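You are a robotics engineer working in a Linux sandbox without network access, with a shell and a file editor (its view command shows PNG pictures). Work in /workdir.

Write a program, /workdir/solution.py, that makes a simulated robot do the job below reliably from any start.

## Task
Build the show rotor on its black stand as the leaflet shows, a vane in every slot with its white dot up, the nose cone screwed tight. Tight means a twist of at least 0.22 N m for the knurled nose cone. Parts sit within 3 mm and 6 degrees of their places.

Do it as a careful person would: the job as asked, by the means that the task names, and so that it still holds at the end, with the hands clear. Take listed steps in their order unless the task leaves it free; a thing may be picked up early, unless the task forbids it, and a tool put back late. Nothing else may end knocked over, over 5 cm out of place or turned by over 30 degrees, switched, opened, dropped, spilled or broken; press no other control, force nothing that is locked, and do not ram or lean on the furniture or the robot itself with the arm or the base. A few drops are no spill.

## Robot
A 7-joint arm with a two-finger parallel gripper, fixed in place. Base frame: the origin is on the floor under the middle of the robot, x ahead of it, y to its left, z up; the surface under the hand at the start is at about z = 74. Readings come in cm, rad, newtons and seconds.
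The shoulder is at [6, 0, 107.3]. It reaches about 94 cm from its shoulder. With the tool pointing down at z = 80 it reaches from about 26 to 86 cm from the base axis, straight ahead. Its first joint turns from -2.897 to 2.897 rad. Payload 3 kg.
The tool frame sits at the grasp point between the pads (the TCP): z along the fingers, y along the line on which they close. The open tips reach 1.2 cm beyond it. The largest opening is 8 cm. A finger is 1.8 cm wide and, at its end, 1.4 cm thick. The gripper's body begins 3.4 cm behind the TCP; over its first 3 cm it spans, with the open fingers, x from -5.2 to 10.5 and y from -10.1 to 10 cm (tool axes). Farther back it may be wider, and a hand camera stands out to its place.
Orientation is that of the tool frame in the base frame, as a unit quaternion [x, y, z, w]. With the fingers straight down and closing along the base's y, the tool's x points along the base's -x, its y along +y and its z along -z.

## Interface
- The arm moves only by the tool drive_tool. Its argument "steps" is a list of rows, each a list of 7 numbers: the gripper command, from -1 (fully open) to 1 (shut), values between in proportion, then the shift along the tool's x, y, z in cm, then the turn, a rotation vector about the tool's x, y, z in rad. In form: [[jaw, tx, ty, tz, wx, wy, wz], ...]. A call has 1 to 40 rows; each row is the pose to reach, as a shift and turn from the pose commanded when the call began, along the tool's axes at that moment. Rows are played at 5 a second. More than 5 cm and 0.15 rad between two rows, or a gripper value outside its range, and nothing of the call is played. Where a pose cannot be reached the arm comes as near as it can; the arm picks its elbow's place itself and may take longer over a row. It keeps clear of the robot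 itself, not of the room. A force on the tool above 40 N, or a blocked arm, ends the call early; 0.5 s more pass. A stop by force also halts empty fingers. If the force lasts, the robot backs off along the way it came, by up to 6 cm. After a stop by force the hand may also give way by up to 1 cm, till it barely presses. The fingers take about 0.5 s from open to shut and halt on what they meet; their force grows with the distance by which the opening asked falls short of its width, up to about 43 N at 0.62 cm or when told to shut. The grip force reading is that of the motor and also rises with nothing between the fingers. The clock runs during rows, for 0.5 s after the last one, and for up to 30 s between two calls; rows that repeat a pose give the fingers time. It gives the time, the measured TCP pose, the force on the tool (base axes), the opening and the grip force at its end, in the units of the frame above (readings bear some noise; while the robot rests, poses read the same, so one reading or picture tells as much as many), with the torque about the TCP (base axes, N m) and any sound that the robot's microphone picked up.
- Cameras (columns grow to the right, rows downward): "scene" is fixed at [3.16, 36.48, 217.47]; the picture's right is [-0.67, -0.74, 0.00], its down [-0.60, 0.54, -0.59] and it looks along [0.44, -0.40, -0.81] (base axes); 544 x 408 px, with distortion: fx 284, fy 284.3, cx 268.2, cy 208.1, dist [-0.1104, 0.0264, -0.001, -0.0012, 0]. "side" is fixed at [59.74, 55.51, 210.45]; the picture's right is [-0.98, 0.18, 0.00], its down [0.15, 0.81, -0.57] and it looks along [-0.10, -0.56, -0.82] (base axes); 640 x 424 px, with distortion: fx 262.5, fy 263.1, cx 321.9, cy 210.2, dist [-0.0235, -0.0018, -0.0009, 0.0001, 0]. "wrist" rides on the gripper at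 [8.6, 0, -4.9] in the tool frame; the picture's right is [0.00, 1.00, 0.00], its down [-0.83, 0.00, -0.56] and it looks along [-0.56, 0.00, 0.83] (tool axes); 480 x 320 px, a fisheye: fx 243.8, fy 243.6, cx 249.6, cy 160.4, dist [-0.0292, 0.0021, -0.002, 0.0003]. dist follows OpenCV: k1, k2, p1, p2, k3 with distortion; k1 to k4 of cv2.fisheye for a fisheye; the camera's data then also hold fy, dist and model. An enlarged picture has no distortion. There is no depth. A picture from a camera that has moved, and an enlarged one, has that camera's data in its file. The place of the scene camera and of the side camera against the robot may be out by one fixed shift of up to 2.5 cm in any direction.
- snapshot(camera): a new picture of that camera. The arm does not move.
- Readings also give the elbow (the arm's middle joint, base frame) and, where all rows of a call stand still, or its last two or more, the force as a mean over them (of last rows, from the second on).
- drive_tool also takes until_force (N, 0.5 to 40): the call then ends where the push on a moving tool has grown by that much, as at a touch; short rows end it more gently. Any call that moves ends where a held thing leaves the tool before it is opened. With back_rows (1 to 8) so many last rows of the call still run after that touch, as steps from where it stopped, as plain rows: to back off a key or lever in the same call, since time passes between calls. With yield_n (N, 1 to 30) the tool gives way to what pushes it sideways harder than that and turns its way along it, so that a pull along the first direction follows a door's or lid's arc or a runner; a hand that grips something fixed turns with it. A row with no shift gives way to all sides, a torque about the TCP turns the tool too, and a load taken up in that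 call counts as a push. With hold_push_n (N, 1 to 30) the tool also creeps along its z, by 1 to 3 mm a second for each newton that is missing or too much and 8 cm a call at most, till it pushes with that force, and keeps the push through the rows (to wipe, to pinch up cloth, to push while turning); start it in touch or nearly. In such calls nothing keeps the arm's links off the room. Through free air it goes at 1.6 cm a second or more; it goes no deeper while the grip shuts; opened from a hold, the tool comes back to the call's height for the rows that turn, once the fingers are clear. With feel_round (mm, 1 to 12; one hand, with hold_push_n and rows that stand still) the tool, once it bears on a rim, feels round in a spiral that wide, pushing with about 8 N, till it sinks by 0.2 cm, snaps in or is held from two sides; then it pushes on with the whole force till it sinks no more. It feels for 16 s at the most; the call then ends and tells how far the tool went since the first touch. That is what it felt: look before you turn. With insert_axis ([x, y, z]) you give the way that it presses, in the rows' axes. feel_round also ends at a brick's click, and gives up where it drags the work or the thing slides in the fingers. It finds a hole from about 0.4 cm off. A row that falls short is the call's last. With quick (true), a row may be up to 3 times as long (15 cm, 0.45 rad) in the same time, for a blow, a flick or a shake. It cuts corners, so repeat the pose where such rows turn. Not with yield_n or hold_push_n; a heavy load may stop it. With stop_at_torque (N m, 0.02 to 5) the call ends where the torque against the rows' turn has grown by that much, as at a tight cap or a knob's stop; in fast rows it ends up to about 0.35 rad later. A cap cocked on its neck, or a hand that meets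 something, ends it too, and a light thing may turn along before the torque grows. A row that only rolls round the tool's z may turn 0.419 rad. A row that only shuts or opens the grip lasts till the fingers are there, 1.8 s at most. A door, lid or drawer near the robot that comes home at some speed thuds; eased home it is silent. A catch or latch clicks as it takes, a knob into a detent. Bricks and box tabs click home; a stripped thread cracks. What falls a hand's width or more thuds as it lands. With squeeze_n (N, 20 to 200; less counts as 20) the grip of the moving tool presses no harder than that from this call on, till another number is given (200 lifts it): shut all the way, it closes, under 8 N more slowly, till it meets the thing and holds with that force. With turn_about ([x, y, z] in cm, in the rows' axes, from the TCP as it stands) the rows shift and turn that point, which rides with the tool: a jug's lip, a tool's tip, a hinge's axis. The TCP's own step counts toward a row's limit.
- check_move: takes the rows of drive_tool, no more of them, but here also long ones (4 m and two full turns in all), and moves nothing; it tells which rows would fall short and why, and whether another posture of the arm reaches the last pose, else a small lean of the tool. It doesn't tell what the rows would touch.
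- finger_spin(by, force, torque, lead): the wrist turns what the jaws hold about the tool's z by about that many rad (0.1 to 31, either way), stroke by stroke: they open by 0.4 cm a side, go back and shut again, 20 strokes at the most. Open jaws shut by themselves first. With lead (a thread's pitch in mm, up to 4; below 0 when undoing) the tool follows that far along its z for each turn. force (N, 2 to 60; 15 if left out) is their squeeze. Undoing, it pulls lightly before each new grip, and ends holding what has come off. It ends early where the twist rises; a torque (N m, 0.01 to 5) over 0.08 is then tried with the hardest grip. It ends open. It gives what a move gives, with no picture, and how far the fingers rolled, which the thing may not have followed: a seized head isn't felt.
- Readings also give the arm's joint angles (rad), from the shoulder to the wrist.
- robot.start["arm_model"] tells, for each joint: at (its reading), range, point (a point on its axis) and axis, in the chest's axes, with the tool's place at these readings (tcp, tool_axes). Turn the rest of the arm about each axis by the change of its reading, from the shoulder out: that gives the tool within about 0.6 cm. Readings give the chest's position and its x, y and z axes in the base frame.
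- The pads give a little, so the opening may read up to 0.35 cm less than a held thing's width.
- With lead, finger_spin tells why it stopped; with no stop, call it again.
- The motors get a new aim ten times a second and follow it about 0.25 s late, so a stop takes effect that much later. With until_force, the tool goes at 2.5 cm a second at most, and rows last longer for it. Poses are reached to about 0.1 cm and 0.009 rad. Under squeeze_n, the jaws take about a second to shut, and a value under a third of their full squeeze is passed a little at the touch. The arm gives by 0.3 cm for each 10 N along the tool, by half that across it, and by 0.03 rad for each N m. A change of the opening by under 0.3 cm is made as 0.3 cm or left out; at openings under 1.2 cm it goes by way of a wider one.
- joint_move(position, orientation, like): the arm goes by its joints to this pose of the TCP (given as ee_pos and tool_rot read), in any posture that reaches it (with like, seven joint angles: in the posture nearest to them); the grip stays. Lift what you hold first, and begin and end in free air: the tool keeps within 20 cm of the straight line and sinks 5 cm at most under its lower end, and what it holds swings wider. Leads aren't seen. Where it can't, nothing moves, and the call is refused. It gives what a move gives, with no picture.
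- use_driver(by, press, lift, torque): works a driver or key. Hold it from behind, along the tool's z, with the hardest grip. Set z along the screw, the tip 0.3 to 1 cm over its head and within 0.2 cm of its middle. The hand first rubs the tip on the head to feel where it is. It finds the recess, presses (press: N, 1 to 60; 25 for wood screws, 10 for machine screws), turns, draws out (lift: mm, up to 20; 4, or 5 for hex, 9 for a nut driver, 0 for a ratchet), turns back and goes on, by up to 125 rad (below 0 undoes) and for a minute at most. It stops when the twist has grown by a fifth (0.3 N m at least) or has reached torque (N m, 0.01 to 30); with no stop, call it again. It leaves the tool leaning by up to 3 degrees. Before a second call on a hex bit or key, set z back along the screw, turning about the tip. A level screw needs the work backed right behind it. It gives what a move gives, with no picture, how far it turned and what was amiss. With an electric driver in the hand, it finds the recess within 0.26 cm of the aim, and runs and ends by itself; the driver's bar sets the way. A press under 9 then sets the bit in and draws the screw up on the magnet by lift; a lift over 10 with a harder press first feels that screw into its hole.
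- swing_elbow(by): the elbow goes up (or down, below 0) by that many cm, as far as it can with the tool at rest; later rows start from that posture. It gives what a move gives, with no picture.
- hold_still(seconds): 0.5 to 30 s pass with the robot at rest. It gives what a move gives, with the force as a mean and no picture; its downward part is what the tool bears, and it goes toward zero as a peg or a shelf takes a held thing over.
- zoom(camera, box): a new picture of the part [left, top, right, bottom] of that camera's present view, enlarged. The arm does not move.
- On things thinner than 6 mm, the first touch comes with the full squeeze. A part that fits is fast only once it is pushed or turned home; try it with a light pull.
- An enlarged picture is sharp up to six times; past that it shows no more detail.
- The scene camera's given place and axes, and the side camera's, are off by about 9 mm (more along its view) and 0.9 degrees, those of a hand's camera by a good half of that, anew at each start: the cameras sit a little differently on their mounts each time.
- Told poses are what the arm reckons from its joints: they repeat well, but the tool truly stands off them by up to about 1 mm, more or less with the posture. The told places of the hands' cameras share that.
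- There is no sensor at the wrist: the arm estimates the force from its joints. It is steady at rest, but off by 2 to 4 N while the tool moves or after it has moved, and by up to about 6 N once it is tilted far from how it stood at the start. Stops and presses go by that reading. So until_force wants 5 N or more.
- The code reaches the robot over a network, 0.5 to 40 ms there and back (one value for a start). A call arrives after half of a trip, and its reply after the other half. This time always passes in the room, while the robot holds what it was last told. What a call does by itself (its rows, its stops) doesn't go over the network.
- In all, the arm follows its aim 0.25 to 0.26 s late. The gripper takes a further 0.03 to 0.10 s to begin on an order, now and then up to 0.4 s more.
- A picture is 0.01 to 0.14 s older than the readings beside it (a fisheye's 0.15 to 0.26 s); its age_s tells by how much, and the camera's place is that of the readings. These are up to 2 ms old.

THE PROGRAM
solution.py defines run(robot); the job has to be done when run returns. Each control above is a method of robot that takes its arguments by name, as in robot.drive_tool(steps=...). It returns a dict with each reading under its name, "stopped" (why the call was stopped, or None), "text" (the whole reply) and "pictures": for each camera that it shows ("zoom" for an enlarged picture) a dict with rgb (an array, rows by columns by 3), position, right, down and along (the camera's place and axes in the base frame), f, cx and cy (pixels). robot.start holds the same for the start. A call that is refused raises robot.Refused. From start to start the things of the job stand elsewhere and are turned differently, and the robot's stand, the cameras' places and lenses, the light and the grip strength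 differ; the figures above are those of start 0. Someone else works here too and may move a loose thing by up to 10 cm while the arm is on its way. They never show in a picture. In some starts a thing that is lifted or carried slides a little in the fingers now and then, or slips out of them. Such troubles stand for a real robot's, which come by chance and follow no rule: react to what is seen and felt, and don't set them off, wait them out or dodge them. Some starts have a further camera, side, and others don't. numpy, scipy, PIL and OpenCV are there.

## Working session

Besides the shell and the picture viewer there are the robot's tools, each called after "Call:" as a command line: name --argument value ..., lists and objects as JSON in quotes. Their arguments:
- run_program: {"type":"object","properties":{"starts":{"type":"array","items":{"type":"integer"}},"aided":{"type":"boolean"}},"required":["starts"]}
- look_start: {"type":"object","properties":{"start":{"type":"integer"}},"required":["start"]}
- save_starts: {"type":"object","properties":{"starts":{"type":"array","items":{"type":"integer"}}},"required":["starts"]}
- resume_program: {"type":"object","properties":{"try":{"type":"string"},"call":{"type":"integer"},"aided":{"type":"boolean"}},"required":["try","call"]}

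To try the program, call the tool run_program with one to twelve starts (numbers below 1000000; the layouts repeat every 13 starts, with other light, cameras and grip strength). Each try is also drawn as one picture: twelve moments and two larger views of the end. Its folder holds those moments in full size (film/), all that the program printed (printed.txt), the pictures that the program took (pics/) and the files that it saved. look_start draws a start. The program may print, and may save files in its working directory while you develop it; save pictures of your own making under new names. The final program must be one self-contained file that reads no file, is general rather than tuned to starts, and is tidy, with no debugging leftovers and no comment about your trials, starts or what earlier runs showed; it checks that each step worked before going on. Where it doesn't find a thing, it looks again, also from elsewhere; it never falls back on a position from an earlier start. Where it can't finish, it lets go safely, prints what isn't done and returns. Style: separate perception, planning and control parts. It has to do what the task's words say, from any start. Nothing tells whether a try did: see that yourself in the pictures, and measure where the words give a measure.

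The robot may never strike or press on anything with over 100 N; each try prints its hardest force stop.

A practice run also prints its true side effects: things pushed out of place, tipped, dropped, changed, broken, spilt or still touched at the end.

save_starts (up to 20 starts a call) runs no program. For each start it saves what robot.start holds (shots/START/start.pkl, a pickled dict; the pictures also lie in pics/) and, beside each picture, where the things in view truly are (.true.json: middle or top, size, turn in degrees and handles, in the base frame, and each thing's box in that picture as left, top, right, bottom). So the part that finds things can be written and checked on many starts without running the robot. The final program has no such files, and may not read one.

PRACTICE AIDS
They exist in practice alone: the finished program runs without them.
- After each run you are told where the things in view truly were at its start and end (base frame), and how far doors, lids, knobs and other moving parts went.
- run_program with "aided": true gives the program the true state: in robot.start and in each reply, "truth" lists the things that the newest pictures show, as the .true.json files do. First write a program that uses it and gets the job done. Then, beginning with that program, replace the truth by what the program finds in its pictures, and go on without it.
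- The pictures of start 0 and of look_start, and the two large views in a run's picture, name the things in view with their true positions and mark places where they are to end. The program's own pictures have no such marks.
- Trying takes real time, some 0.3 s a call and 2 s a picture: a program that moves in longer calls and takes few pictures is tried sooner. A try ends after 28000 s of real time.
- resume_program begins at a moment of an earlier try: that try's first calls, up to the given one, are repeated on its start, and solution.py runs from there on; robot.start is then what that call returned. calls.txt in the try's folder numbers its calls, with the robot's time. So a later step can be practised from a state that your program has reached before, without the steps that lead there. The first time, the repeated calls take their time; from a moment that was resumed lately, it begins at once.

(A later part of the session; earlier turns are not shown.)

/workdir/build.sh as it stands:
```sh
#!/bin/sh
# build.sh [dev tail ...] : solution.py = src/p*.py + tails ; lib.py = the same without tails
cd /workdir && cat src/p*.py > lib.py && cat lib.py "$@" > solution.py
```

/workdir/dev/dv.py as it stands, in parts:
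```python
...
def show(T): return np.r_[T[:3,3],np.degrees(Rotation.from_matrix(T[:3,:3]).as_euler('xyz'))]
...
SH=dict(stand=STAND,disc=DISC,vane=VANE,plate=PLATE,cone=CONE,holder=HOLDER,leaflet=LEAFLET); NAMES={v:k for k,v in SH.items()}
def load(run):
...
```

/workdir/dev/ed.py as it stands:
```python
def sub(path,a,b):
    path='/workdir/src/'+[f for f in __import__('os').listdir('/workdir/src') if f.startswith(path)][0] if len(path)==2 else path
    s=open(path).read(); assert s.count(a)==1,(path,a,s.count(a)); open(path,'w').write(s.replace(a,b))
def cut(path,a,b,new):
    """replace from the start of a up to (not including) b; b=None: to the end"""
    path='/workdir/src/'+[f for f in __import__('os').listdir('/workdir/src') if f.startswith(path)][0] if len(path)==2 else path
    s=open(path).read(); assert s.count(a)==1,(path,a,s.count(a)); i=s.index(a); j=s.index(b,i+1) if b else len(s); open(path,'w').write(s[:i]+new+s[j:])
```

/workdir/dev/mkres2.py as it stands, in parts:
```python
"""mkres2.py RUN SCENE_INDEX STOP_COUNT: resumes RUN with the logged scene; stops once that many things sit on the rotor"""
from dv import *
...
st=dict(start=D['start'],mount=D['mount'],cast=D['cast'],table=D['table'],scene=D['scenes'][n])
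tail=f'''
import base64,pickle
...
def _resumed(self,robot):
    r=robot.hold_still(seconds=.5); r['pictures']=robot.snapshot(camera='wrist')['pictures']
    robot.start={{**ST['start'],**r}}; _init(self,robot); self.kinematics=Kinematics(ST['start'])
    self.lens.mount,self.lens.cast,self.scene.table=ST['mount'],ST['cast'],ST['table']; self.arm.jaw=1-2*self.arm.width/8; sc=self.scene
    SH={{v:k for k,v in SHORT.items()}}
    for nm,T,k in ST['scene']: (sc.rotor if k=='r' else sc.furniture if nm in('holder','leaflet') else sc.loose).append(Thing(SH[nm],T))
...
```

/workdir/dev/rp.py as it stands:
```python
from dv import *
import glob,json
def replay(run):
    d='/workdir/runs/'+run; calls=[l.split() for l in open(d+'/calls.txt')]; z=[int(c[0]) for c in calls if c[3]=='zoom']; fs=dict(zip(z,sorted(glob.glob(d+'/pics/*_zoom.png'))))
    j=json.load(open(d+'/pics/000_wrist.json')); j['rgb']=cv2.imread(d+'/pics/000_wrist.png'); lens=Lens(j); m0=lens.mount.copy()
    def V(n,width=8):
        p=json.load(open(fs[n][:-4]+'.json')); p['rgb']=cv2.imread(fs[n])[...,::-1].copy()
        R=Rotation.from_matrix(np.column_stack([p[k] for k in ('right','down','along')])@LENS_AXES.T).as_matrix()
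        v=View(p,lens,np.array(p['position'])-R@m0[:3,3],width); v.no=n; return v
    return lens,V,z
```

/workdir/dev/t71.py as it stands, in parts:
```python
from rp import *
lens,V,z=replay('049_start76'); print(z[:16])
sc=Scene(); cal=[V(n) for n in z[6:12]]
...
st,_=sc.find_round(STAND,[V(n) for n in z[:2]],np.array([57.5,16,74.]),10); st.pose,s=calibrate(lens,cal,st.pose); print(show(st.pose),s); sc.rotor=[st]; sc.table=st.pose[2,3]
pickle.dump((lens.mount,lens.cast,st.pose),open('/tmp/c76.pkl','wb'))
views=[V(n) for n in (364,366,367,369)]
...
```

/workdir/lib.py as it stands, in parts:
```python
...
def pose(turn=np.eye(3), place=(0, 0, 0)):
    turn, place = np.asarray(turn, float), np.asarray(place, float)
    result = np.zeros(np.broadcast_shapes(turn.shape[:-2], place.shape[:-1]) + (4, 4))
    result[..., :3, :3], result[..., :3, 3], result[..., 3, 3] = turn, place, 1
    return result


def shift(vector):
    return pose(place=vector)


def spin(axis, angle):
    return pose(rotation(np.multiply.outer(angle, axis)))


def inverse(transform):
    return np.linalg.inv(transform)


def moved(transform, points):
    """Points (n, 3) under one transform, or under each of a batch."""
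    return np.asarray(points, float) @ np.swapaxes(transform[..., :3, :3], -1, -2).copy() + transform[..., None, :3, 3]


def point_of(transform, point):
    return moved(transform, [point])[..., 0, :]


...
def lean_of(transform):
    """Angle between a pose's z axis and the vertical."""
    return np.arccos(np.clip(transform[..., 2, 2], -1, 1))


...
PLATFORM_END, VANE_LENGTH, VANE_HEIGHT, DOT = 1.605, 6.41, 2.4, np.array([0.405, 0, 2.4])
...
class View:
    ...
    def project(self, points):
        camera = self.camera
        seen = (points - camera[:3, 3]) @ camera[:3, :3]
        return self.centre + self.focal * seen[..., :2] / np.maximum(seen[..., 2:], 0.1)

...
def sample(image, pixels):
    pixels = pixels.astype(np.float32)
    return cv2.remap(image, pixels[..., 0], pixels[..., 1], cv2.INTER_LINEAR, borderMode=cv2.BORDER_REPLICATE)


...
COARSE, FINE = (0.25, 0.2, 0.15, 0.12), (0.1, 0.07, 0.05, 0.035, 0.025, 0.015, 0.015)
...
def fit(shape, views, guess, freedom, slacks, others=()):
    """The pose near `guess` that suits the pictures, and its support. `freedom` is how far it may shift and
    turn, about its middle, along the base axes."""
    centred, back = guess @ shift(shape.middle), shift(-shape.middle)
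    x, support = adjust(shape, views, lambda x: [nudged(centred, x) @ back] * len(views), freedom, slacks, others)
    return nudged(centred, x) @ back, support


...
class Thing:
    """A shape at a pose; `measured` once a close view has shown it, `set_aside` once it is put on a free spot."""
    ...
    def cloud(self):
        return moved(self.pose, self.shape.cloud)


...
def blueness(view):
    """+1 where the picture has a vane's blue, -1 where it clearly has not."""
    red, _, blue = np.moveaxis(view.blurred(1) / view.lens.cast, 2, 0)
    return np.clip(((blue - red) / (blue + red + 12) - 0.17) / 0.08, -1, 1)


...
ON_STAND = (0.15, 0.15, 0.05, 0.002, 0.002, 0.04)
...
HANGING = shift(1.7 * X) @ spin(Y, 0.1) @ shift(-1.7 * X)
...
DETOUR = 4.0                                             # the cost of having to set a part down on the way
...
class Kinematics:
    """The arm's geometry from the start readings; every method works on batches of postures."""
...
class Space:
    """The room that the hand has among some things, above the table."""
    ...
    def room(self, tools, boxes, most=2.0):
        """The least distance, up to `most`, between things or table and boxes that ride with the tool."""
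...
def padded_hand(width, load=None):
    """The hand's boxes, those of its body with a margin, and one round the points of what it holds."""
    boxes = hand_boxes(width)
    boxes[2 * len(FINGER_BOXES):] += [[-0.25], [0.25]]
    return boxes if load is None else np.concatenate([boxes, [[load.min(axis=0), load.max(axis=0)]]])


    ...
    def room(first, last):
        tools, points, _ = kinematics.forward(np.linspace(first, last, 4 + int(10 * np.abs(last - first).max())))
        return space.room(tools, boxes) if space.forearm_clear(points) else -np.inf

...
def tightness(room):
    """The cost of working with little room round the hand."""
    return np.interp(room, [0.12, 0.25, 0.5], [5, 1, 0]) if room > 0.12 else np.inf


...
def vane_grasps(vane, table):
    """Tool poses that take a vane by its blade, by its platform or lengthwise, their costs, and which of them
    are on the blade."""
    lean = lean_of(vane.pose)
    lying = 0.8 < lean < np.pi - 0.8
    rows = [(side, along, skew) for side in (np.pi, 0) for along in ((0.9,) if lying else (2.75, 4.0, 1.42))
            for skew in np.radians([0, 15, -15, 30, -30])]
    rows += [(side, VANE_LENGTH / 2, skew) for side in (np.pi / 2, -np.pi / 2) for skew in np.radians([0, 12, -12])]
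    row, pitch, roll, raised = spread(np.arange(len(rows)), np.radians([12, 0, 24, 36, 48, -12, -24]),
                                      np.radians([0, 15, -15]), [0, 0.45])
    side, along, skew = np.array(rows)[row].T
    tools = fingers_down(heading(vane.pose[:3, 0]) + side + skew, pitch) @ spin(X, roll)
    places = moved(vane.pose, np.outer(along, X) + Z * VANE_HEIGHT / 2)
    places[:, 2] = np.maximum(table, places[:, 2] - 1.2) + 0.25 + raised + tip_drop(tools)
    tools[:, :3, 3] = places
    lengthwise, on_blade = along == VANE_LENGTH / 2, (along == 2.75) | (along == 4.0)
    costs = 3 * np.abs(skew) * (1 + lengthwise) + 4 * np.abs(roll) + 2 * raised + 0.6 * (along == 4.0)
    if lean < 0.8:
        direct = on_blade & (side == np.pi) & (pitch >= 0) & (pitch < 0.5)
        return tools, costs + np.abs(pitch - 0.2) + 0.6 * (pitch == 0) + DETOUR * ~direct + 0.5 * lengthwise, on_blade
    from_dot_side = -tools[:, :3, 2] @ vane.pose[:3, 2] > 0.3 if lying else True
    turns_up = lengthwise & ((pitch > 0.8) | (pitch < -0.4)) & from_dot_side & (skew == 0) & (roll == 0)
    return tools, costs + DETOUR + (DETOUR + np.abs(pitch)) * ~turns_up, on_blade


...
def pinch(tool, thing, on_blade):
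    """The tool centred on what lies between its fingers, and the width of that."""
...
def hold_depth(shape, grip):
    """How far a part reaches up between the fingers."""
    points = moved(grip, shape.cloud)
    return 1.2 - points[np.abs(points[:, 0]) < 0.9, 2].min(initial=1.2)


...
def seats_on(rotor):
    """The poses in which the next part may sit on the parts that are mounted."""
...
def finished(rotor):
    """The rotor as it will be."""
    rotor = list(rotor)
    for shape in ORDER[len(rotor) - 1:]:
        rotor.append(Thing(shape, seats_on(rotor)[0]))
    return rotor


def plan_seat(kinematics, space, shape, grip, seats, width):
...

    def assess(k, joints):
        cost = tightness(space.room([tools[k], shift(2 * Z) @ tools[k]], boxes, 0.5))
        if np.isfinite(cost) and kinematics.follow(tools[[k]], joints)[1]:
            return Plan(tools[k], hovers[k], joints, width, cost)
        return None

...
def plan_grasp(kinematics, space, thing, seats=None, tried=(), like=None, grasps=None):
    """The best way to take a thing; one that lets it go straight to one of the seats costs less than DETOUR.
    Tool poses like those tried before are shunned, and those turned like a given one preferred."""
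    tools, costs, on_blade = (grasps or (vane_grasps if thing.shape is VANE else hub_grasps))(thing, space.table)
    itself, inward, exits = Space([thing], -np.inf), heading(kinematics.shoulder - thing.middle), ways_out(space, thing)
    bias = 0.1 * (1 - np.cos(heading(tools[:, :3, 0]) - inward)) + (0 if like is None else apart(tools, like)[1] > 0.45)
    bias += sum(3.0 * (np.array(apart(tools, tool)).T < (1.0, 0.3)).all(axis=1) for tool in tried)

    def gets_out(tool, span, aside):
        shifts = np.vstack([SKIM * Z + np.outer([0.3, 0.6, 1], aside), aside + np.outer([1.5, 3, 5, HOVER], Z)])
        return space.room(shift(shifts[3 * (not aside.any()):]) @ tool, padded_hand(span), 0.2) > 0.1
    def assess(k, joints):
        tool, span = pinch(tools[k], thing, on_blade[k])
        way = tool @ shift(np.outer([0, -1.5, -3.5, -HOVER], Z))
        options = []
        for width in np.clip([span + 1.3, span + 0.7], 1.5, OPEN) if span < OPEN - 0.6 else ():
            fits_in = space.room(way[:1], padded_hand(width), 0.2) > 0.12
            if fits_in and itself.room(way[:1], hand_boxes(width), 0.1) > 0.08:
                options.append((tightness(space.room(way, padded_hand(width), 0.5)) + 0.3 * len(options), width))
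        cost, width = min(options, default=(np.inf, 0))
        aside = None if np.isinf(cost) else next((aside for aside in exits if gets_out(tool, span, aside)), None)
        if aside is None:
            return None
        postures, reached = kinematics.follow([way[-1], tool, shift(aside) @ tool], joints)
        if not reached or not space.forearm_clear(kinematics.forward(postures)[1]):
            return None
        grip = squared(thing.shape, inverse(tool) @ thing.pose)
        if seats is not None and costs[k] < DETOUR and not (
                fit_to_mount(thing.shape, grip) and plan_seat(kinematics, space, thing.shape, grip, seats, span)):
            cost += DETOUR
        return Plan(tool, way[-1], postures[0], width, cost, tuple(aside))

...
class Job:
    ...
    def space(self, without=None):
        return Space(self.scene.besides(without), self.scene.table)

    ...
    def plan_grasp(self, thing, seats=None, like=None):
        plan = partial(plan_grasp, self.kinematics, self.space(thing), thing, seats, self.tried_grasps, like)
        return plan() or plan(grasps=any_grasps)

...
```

```bash
cd /workdir; cp -r src src_bak_2217; cp lib.py dev/lib_old.py; PYTHONPATH=dev:$PYTHONPATH python3 - <<'EOF'
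from ed import *
sub('p5','''np.radians([0, 15, -15]), [0, 0.45])''','''np.radians([0, 15, -15]), [0, 0.45, 0.9])''')
sub('p5','''                options.append((tightness(space.room(way, padded_hand(width), 0.5)) + 0.3 * len(options), width))
''','''                cost = tightness(space.room(way, padded_hand(width), 0.5)) + 0.3 * len(options)
                options.append((cost + 3 * DETOUR * takes_more(tool, width), width))
''')
sub('p5','''    def assess(k, joints):
        tool, span = pinch(''','''    def takes_more(tool, width):
        between_pads = np.array([[(-0.9, -width / 2, -0.7), (0.9, width / 2, 1.2)]])
        return thing.shape is VANE and space.room([tool], between_pads, 0.1) < 0

    def assess(k, joints):
        tool, span = pinch(''')
sub('p5','''    Tool poses like those tried before are shunned, and those turned like a given one preferred."""''','''    Tool poses like those tried before are shunned, as are those that get something else between the pads with a
    vane; those turned like a given one are preferred."""''')
EOF
./build.sh; cd dev; cat > t72.py <<'EOF'
from rp import *
import lib_old
lens,V,z=replay('049_start76'); lens.mount,lens.cast,sp=pickle.load(open('/tmp/c76.pkl','rb'))
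def E(v): return pose(Rotation.from_euler('xyz',v[3:],degrees=True).as_matrix(),v[:3])
K=Kinematics(pickle.load(open('/workdir/shots/11/start.pkl','rb')))
items=[('STAND',sp),('LEAFLET',E([79.362,20.797,73.926,0,0,-4.265])),('HOLDER',E([67.39,-4.224,73.932,0,0,0]))]
vp=E([69.6,-9.288,76.928,176.725,2.794,77.813])
for M in (lib_old,lib):
    sp_=M.Space([M.Thing(getattr(M,n),T) for n,T in items],73.923); t0=time.time()
    p=M.plan_grasp(K,sp_,M.Thing(M.VANE,vp))
    box=np.array([[(-0.9,-p.width/2,-0.7),(0.9,p.width/2,1.2)]])
    print(M.__name__,show(p.tool),'w %.2f cost %.2f between %.2f depth %.2f'%(p.width,p.cost,sp_.room([p.tool],box),hold_depth(VANE,inverse(p.tool)@vp)),show(inverse(vp)@p.tool),'%.1fs'%(time.time()-t0))
EOF
python3 t72.py
cat > t73.py <<'EOF'
from dv import *
import lib_old,re,glob
UP=dict(stand='STAND',disc='DISC',vane='VANE',plate='PLATE',cone='CONE',holder='HOLDER',leaflet='LEAFLET')
n=ch=0; T=[0,0]
for f in sorted(glob.glob('../runs/0[34]*/log.pkl'))[::-1][int(sys.argv[1])::2]:
    run=f.split('/')[2]; txt=open(f'../runs/{run}/dev.txt').read(); D=pickle.load(open(f,'rb'))
    if 'arm_model' not in D['start']: continue
    K=Kinematics(D['start'])
    for m in re.finditer(r'#(\d+) inspect vane True ((?:\S+ ){6})',txt):
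        k=int(m[1]); v=[float(x) for x in m[2].split()]; vp=pose(Rotation.from_euler('xyz',v[3:],degrees=True).as_matrix(),v[:3]); mid=point_of(vp,VANE.middle)
        sc=D['scenes'][k]; me=min((i for i,s in enumerate(sc) if s[0]=='vane'),key=lambda i:np.linalg.norm(point_of(sc[i][1],VANE.middle)-mid))
        rest=[s for i,s in enumerate(sc) if i!=me]
        c=moved(vp,VANE.cloud[::6]); tree=cKDTree(np.vstack([moved(s[1],SH[s[0]].cloud[::3]) for s in rest]))
        if tree.query(c)[0].min()>1.5: continue
        out=[]
        for j,M in enumerate((lib_old,lib)):
            sp=M.Space([M.Thing(getattr(M,UP[s[0]]),s[1]) for s in rest],D['table']); t0=time.time(); p=M.plan_grasp(K,sp,M.Thing(M.VANE,vp)); T[j]+=time.time()-t0
            out.append(p and (p.tool,p.cost,sp.room([p.tool],np.array([[(-0.9,-p.width/2,-0.7),(0.9,p.width/2,1.2)]])),hold_depth(VANE,inverse(p.tool)@vp)))
        n+=1; a,b=out
        if (a is None)!=(b is None) or (a and not np.allclose(a[0],b[0])):
            ch+=1; print(run,k,'z %.1f lean %.0f'%(mid[2]-D['table'],np.degrees(lean_of(vp))),*[o and 'cost %.1f btw %.2f depth %.2f |'%o[1:] for o in out],flush=True)
    print('..',n,ch,np.round(T),flush=True) if n and np.random.rand()<.25 else None
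EOF
(timeout 150 python3 t73.py 0 > /tmp/a0.txt & timeout 150 python3 t73.py 1 > /tmp/a1.txt; wait); cat /tmp/a0.txt /tmp/a1.txt | head -70
```

```text
lib_old [ 69.952  -7.973  75.912 180.      0.     92.813] w 3.39 cost 9.31 between -0.58 depth 2.21 [  1.407   0.012   0.951   2.445   3.543 -14.844] 0.6s
lib [ 70.334  -6.212  76.987 180.     24.    -12.187] w 7.76 cost 8.52 between 0.18 depth 1.51 [  3.155   0.081  -0.209   3.138 -27.244  88.722] 0.2s
.. 5 0 [0. 1.]
.. 22 0 [3. 3.]
.. 24 0 [4. 4.]
.. 29 0 [4. 4.]
.. 32 0 [5. 5.]
044_start49 12 z 1.2 lean 12 cost 3.5 btw 0.33 depth 1.15 | cost 2.9 btw 0.72 depth 0.79 |
.. 16 1 [4. 4.]
.. 19 1 [4. 4.]
.. 21 1 [4. 5.]
.. 25 1 [5. 5.]
.. 27 1 [5. 6.]
034_start38 99 z 1.3 lean 90 cost 6.1 btw 0.28 depth 1.77 | cost 6.0 btw 0.62 depth 1.29 |
.. 32 2 [6. 7.]
```

```bash
cd /workdir; PYTHONPATH=dev:$PYTHONPATH python3 - <<'EOF'
from ed import *
sub('p5','''    costs = 3 * np.abs(skew) * (1 + lengthwise) + 4 * np.abs(roll) + 2 * raised + 0.6 * (along == 4.0)
''','''    costs = 3 * np.abs(skew) * (1 + lengthwise) + 4 * np.abs(roll) + 2 * raised + 0.6 * (along == 4.0)
    costs += DETOUR * (raised > 0.5)
''')
EOF
./build.sh; cd dev; python3 t72.py; cat > t74.py <<'EOF'
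from dv import *
import lib_old
def E(v): return pose(Rotation.from_euler('xyz',v[3:],degrees=True).as_matrix(),v[:3])
K=Kinematics(pickle.load(open('/workdir/shots/11/start.pkl','rb'))); rng=np.random.default_rng(int(sys.argv[1]))
H=E([67.39,-4.224,74,0,0,0]); items=[('STAND',E([57.5,16,74,0,0,90])),('LEAFLET',E([79.362,20.797,74,0,0,-4.265])),('HOLDER',H)]
S=[M.Space([M.Thing(getattr(M,n),T) for n,T in items],74.) for M in (lib_old,lib)]; res=[]
def floor(P):
    q=moved(inverse(H),P); ins=(np.abs(q[:,0])<3.87)&(np.abs(q[:,1])<9.2); rail=(q[:,0]>1.7)&(q[:,0]<3.8)&(np.abs(q[:,1])<9)
    return 74+np.where(rail,1.36,np.where(ins,.38,0))
t00=time.time()
while time.time()-t00<50:
    best=None; base=E([67.39+rng.uniform(0,6),-4.2+rng.uniform(-10,10),80,0,0,rng.uniform(0,360)]); roll=rng.choice([0,180,90,-90])
    for p in np.radians(np.arange(-20,21,4)):
        for r in np.radians(np.arange(-12,13,6)+roll):
            T=base@spin(Y,p)@spin(X,r)@shift(-VANE.middle); P=moved(T,VANE.cloud); T=shift(np.max(floor(P)-P[:,2])*Z)@T; h=point_of(T,(2,0,VANE_HEIGHT/2))[2]
            if best is None or h<best[0]: best=(h,T)
    vp=best[1]; row=[]
    for M,sp in zip((lib_old,lib),S):
        t0=time.time(); th=M.Thing(M.VANE,vp); p=M.plan_grasp(K,sp,th) or M.plan_grasp(K,sp,th,grasps=M.any_grasps)
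        row+=[np.nan]*3 if p is None else [p.cost,sp.room([p.tool],np.array([[(-0.9,-p.width/2,-0.7),(0.9,p.width/2,1.2)]])),hold_depth(VANE,inverse(p.tool)@vp)]; row.append(time.time()-t0)
    res.append(row)
R=np.array(res); print(len(R),'none',np.isnan(R[:,[0,4]]).sum(0),'encloses',(R[:,[1,5]]<0).sum(0),'time',R[:,[3,7]].mean(0),R[:,[3,7]].max(0))
print(R[~np.isclose(R[:,0],R[:,4],equal_nan=True)].round(2))
EOF
(python3 t74.py 0 > /tmp/a0.txt & python3 t74.py 1 > /tmp/a1.txt; wait); cat /tmp/a0.txt /tmp/a1.txt | head -70; (timeout 150 python3 t73.py 0 > /tmp/a0.txt & timeout 150 python3 t73.py 1 > /tmp/a1.txt; wait); grep -v '^\.\.' /tmp/a0.txt /tmp/a1.txt
```

```text
lib_old [ 69.952  -7.973  75.912 180.      0.     92.813] w 3.39 cost 9.31 between -0.58 depth 2.21 [  1.407   0.012   0.951   2.445   3.543 -14.844] 0.4s
lib [  69.75    -7.917   76.833 -165.      12.    -102.187] w 3.53 cost 11.00 between 0.09 depth 1.42 [   1.375   -0.145    0.02    11.613  -14.769 -179.136] 2.8s
119 none [0 0] encloses [31  0] time [0.15  0.255] [1.557 2.614]
[[ 5.03 -0.16  1.34  0.08  9.19  0.43  1.57  0.3 ]
 [ 5.05 -0.15  1.98  0.08  9.95  0.15  1.68  0.82]
 [ 9.67 -0.3   2.6   0.4  10.07  0.02  2.45  0.63]
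 [ 8.03 -0.33  2.39  0.04  8.93  0.12  1.94  0.16]
 [ 7.67 -0.15  1.78  0.04  9.21  0.43  1.57  0.19]
 [ 4.07 -0.24  2.47  0.05  4.97  0.1   2.01  0.07]
 [ 4.02 -0.5   2.23  0.05  5.67  0.06  1.97  0.12]
 [ 6.46 -0.17  1.78  0.09  9.67  0.36  1.52  0.94]
 [ 4.74 -0.4   1.7   0.05  9.89  0.29  0.73  0.65]
 [ 9.65 -0.57  2.05  0.3  11.52  0.5   1.41  1.81]
 [ 6.05 -0.5   2.19  0.05 12.39  0.32  1.9   2.61]
 [ 4.78 -0.32  2.58  0.06  4.98  0.01  2.17  0.07]
 [ 4.96 -0.45  2.75  0.07  8.67  0.59  1.73  0.29]
 [ 8.54 -0.02  1.39  0.09  9.68  0.2   1.29  0.46]
 [ 8.89 -0.03  1.67  0.1   9.34  0.39  1.61  0.27]
 [ 5.07 -0.5   1.85  0.07  9.14  0.44  1.57  0.32]
 [ 5.42 -0.52  2.23  0.08  9.26  0.41  1.69  0.3 ]
 [ 8.05 -0.45  2.44  0.07  8.91  0.64  1.35  0.3 ]
 [ 9.52 -0.64  1.76  0.33 11.25  0.24  1.56  1.36]
 [ 4.06 -0.33  2.58  0.05  4.96  0.02  2.17  0.07]
 [ 8.94 -0.39  1.95  0.16  9.62  0.32  1.77  0.46]
 [ 8.41 -0.57  2.56  0.12  8.78  0.18  1.74  0.18]
 [ 6.14 -0.14  2.43  0.05  9.    0.59  1.55  0.21]
 [ 7.25 -0.15  1.34  0.04  9.51  0.43  1.57  0.27]
 [ 8.78 -0.31  2.66  0.15  8.91  0.64  1.35  0.17]
 [ 5.53 -0.28  1.33  0.08  8.    0.62  1.74  0.09]
 [ 9.05 -0.37  2.25  0.13  9.11  0.5   1.55  0.14]
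 [ 3.9  -0.08  1.54  0.34  4.34  0.15  1.11  0.38]
 [ 5.18 -0.41  2.38  0.06 10.33  0.28  1.56  1.17]
 [ 8.01 -0.3   2.26  0.06  8.91  0.15  1.81  0.18]
 [ 4.09 -0.46  2.26  0.06  8.95  0.34  2.1   0.27]]
98 none [0 0] encloses [23  0] time [0.247 0.255] [6.285 1.535]
[[ 5.2  -0.08  2.28  0.05  8.93  0.66  1.33  0.23]
 [ 5.   -0.42  2.38  0.07 10.19  0.28  1.56  0.92]
 [ 5.   -0.17  1.34  0.06  9.2   0.43  1.57  0.3 ]
 [ 6.5  -0.53  2.38  0.08  8.01  0.62  1.75  0.1 ]
 [ 4.03 -0.26  2.99  0.07  4.93  0.06  2.58  0.08]
 [ 9.76 -0.17  1.78  0.39 10.28  0.43  1.57  0.75]
 [ 4.18 -0.2   2.99  0.06  5.08  0.18  2.58  0.09]
 [ 4.97 -0.5   1.85  0.05  9.12  0.44  1.57  0.26]
 [ 5.   -0.17  1.78  0.1   9.88  0.16  1.37  1.14]
 [ 8.45 -0.13  2.36  0.22  8.93  0.59  1.43  0.34]
 [ 8.44 -0.    2.23  0.09  8.74  0.    2.18  0.16]
 [14.95  0.03  1.61  6.28 12.72  0.25  1.37  1.53]
 [ 4.97 -0.16  1.34  0.07  9.87  0.2   0.86  0.99]
 [ 4.06 -0.34  2.58  0.07  4.96  0.02  2.17  0.1 ]
 [ 5.34 -0.16  1.78  0.11  9.2   0.43  1.57  0.35]
 [ 4.83 -0.44  2.06  0.12  8.    1.31  2.34  0.15]
 [ 4.89 -0.02  2.53  0.08  5.02  0.28  2.18  0.09]
 [ 4.14 -0.21  2.66  0.05  5.04  0.12  2.36  0.09]
 [ 4.93 -0.17  1.78  0.07  9.83  0.17  1.37  0.68]
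 [ 4.02 -0.43  2.7   0.04  8.25  0.28  1.74  0.14]
 [ 4.01 -0.29  2.58  0.06  4.91  0.06  2.17  0.08]
 [ 4.01 -0.42  2.14  0.04  9.81  0.25  1.17  0.47]
 [ 8.69 -0.01  2.62  0.12  9.1   0.12  2.67  0.2 ]
 [ 8.91 -0.69  2.44  0.15  9.78  0.59  1.99  0.52]
 [14.2   0.21  1.7   1.85 10.9   0.29  1.4   0.9 ]]
```

```bash
cd /workdir; PYTHONPATH=dev:$PYTHONPATH python3 - <<'EOF'
from ed import *
sub('p5','space.room([tool], between_pads, 0.1) < 0\n','space.room([tool], between_pads, 0.2) < 0.1\n')
EOF
./build.sh; cd dev; python3 t72.py; (timeout 150 python3 t73.py 0 > /tmp/a0.txt & timeout 150 python3 t73.py 1 > /tmp/a1.txt; wait); grep -v '^\.\.' /tmp/a0.txt /tmp/a1.txt
cat > mkres3.py <<'EOF'
from rp import *
import base64,subprocess
lens,V,z=replay('049_start76'); lens.mount,lens.cast,sp=pickle.load(open('/tmp/c76.pkl','rb'))
def E(v): return pose(Rotation.from_euler('xyz',v[3:],degrees=True).as_matrix(),v[:3])
rotor=[Thing(STAND,sp)]; v=V(354,2); d=seats_on(rotor)[0]; d=fit(DISC,[v,V(356,2),V(358,2)],d,ON_STAND,FINE,rotor); print(show(d[0]),d[1]); rotor.append(Thing(DISC,d[0]))
full=finished(rotor)[2:12]; b=blueness(v); sc=[sample(b,v.project(moved(t.pose,np.array([[x,0,1.2] for x in (3,4,5)])))[None]).mean() for t in full]; print(np.round(sc,1))
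del full[int(np.argmin(sc))]
scene=[('stand',sp,'r'),('disc',d[0],'r')]+[('vane',t.pose@HANGING,'r') for t in full]+[('leaflet',E([79.362,20.797,73.926,0,0,-4.265]),'l'),('holder',E([67.39,-4.224,73.932,0,0,0]),'l'),('holder',E([67.304,35.706,73.952,0,0,0]),'l'),('plate',E([43.3,8.3,73.93,0,0,0]),'l'),('cone',E([46.4,-9.6,73.93,0,0,0]),'l')]
start={k:v for k,v in pickle.load(open('/workdir/shots/76/start.pkl','rb')).items() if k!='pictures'}
st=dict(start=start,mount=lens.mount,cast=lens.cast,table=sp[2,3],scene=scene)
import re
src=open('mkres2.py').read(); stop=12
exec(src[src.index("tail=f'''"):])
EOF
```

```text
lib_old [ 69.952  -7.973  75.912 180.      0.     92.813] w 3.39 cost 9.31 between -0.58 depth 2.21 [  1.407   0.012   0.951   2.445   3.543 -14.844] 0.5s
lib [ 70.334  -6.212  76.987 180.     24.    -12.187] w 7.76 cost 12.52 between 0.18 depth 1.51 [  3.155   0.081  -0.209   3.138 -27.244  88.722] 4.4s
```

Call:
save_starts --starts '[76]'

```text
shots/76: start.pkl, pics/000_scene.true.json, pics/000_wrist.true.json, pics/000_side.true.json
```

```bash
cd /workdir/dev; python3 mkres3.py; tail -32 ../solution.py | cut -c1-150 | head -20
```

```text
[57.552 15.857 78.958 -0.01   0.057 91.26 ] 0.6419635943378836
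[ 1.  1.  1.  1. -1.  1.  1.  1.  1.  1.]
    try: _run(robot)
    finally:
        job=JOB[0]
        pickle.dump(dict(log=LOG,fits=FITS,scenes=SCENES,mount=job.lens.mount,cast=job.lens.cast,table=job.scene.table,start={k:v for k,v in robot.sta

import base64,pickle
ST=pickle.loads(base64.b64decode(b'gASVMxMAAAAAAAB9lCiMBXN0YXJ0lH2UKIwHc3RvcHBlZJROjAR0ZXh0lFheAQAAdDogMC4wCmVlX3BvczogWzQ2LjEyLCAtNC42LCAxMDUuOTVdCnR
_init=Job.__init__
def _resumed(self,robot):
    r=robot.hold_still(seconds=.5); r['pictures']=robot.snapshot(camera='wrist')['pictures']
    robot.start={**ST['start'],**r}; _init(self,robot); self.kinematics=Kinematics(ST['start'])
    self.lens.mount,self.lens.cast,self.scene.table=ST['mount'],ST['cast'],ST['table']; self.arm.jaw=1-2*self.arm.width/8; sc=self.scene
    SH={v:k for k,v in SHORT.items()}
    for nm,T,k in ST['scene']: (sc.rotor if k=='r' else sc.furniture if nm in('holder','leaflet') else sc.loose).append(Thing(SH[nm],T))
Job.__init__=_resumed
Job.get_bearings=lambda s:None
class Enough(Exception): pass
_adv=Job.advance; BAD=[0]
def advance(self):
    if len(self.scene.rotor)>=12: raise Enough
```

Call:
resume_program --try "049_start76" --call 350

```text
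start 76: the program ran to its end; ended at 644 s after 77 calls; force stops 0; side effects: none; picture: runs/051_start76/film.png
truly, at the start (base frame, cm): slotted rotor disc middle [52.7, 44.3, 76.1], turned 176.0 degrees; locking plate middle [43.3, 8.3, 75.0], turned 13.0 degrees; rotor vane middle [69.7, 21.3, 75.2], turned 108.0 degrees; rotor vane middle [76.8, 50.5, 75.2], turned 63.0 degrees; rotor vane middle [65.0, 50.1, 75.2], turned 33.0 degrees; rotor vane middle [51.9, 23.3, 75.2], turned -19.0 degrees; rotor vane middle [50.9, 30.2, 75.2], turned 138.0 degrees; rotor vane middle [57.5, -6.8, 75.2], turned 4.0 degrees; rotor vane middle [49.8, -19.6, 75.2], turned -112.0 degrees; rotor vane middle [70.7, -21.3, 75.2], turned 161.0 degrees; rotor vane middle [44.7, -2.0, 75.2], turned 8.0 degrees; rotor vane middle [79.3, -5.8, 75.2], turned 63.0 degrees; knurled nose cone middle [46.4, -9.6, 76.1], turned -166.0 degrees; vane holder middle [67.4, -4.0, 74.7], turned -90.0 degrees
truly, at the end (base frame, cm): slotted rotor disc middle [57.5, 16.0, 81.1], turned 91.0 degrees; locking plate middle [43.3, 8.3, 75.0], turned 13.0 degrees; rotor vane middle [57.6, 9.4, 80.3], turned -89.0 degrees; rotor vane middle [51.3, 13.8, 80.3], turned -161.0 degrees; rotor vane middle [53.5, 21.3, 80.3], turned 127.0 degrees; rotor vane middle [63.8, 14.1, 80.3], turned -17.0 degrees; rotor vane middle [61.5, 10.7, 80.3], turned -53.0 degrees; rotor vane middle [61.3, 21.4, 80.3], turned 55.0 degrees; rotor vane middle [51.2, 17.9, 80.3], turned 163.0 degrees; rotor vane middle [53.7, 10.6, 80.3], turned -125.0 degrees; rotor vane middle [63.7, 18.2, 80.3], turned 19.0 degrees; rotor vane middle [57.4, 22.6, 80.3], turned 91.0 degrees; knurled nose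 cone middle [46.4, -9.6, 76.1], turned -166.0 degrees; vane holder middle [67.4, -4.0, 74.7], turned -90.0 degrees; vane holder middle [67.4, 36.0, 74.7], turned -90.0 degrees; show rotor leaflet middle [88.3, 20.4, 87.3], turned -93.0 degrees
Setback: the vane was not found.
ENOUGH
```

```bash
cd /workdir; cut -c1-150 runs/051_start76/dev.txt | tail -22; ./build.sh; cp solution.py solution_052.py; awk 'length>120' solution.py | wc -l; python3 -c "import solution; print('ok')"; diff solution_049.py solution.py
```

```text
[517]  #0 MOUNTED 11 NO sup 0.16>0.27(13)
[535] !! #5 a viewpoint is out of reach <take_stock take_stock face_rotor travel> 
[543] survey #9 v(71,-6) p(43,8) c(46,-10) l(89,20) h(67,36) h(67,-4)
[563]  #10 inspect vane True 69.84 -8.63 77.79 178.6 3.4 77.4 sup 0.28>0.71(3)
[563]   grasp cost 6.1
[574]  #11 inspect vane True 69.93 -8.84 77.83 179.0 2.4 77.3 sup 0.79
[574]   grasp cost 5.1
[581]  #12 grip 3.25 0.18 0.32 -177.1 -24.1 88.3 w 6.37 sup 0.83 z 11.03
[581]  set down
[589]  #13 grip 3.27 0.16 0.32 -177.2 -23.5 87.8 w 6.37 sup 0.85 z 5.53
[599]  #14 inspect vane True 39.45 32.69 75.10 90.7 2.4 4.3 sup 0.76
[599]   grasp cost 4.0
[606]  #15 grip 3.24 0.64 1.23 -1.0 -66.1 -86.0 w 6.34 sup 0.72 z 8.24
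[606]  set down
[610]  #16 grip 3.24 0.64 1.26 -0.4 -65.9 -86.5 w 6.34 sup 0.75 z 4.25
[619]  #17 inspect vane True 39.92 29.40 74.02 0.4 1.3 38.1 sup 0.74
[626]  #18 grip 2.94 -0.10 1.54 -5.7 -10.0 -180.0 w 0.42 sup 0.72 z 7.26
[632]  #19 grip 2.94 -0.10 1.54 -5.4 -9.9 -180.0 w 0.42 sup 0.70 z 9.96
[634]  #20 grip 2.94 -0.10 1.53 -5.5 -10.1 -179.8 w 0.42 sup 0.74 z 7.93
[634]   lined up: base 0.75 corr [-0.02 -0.   -0.4   0.    0.    0.  ] q [ 1.1  0.4 -0.7  2.5  1.   0.3  1.7]
[637]  #21 grip 2.99 -0.11 1.53 -5.4 -9.1 179.5 w 0.42 sup 0.70 z 5.44
[640]  #22 MOUNTED 11 yes sup 0.80
0
ok
1453c1453
<                                       np.radians([0, 15, -15]), [0, 0.45])
---
>                                       np.radians([0, 15, -15]), [0, 0.45, 0.9])
1460a1461
>     costs += DETOUR * (raised > 0.5)
1589c1590,1591
<     Tool poses like those tried before are shunned, and those turned like a given one preferred."""
---
>     Tool poses like those tried before are shunned, as are those that get something else between the pads with a
>     vane; those turned like a given one are preferred."""
1598a1601,1604
>     def takes_more(tool, width):
>         between_pads = np.array([[(-0.9, -width / 2, -0.7), (0.9, width / 2, 1.2)]])
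>         return thing.shape is VANE and space.room([tool], between_pads, 0.2) < 0.1
> 
1606c1612,1613
<                 options.append((tightness(space.room(way, padded_hand(width), 0.5)) + 0.3 * len(options), width))
---
>                 cost = tightness(space.room(way, padded_hand(width), 0.5)) + 0.3 * len(options)
>                 options.append((cost + 3 * DETOUR * takes_more(tool, width), width))
```

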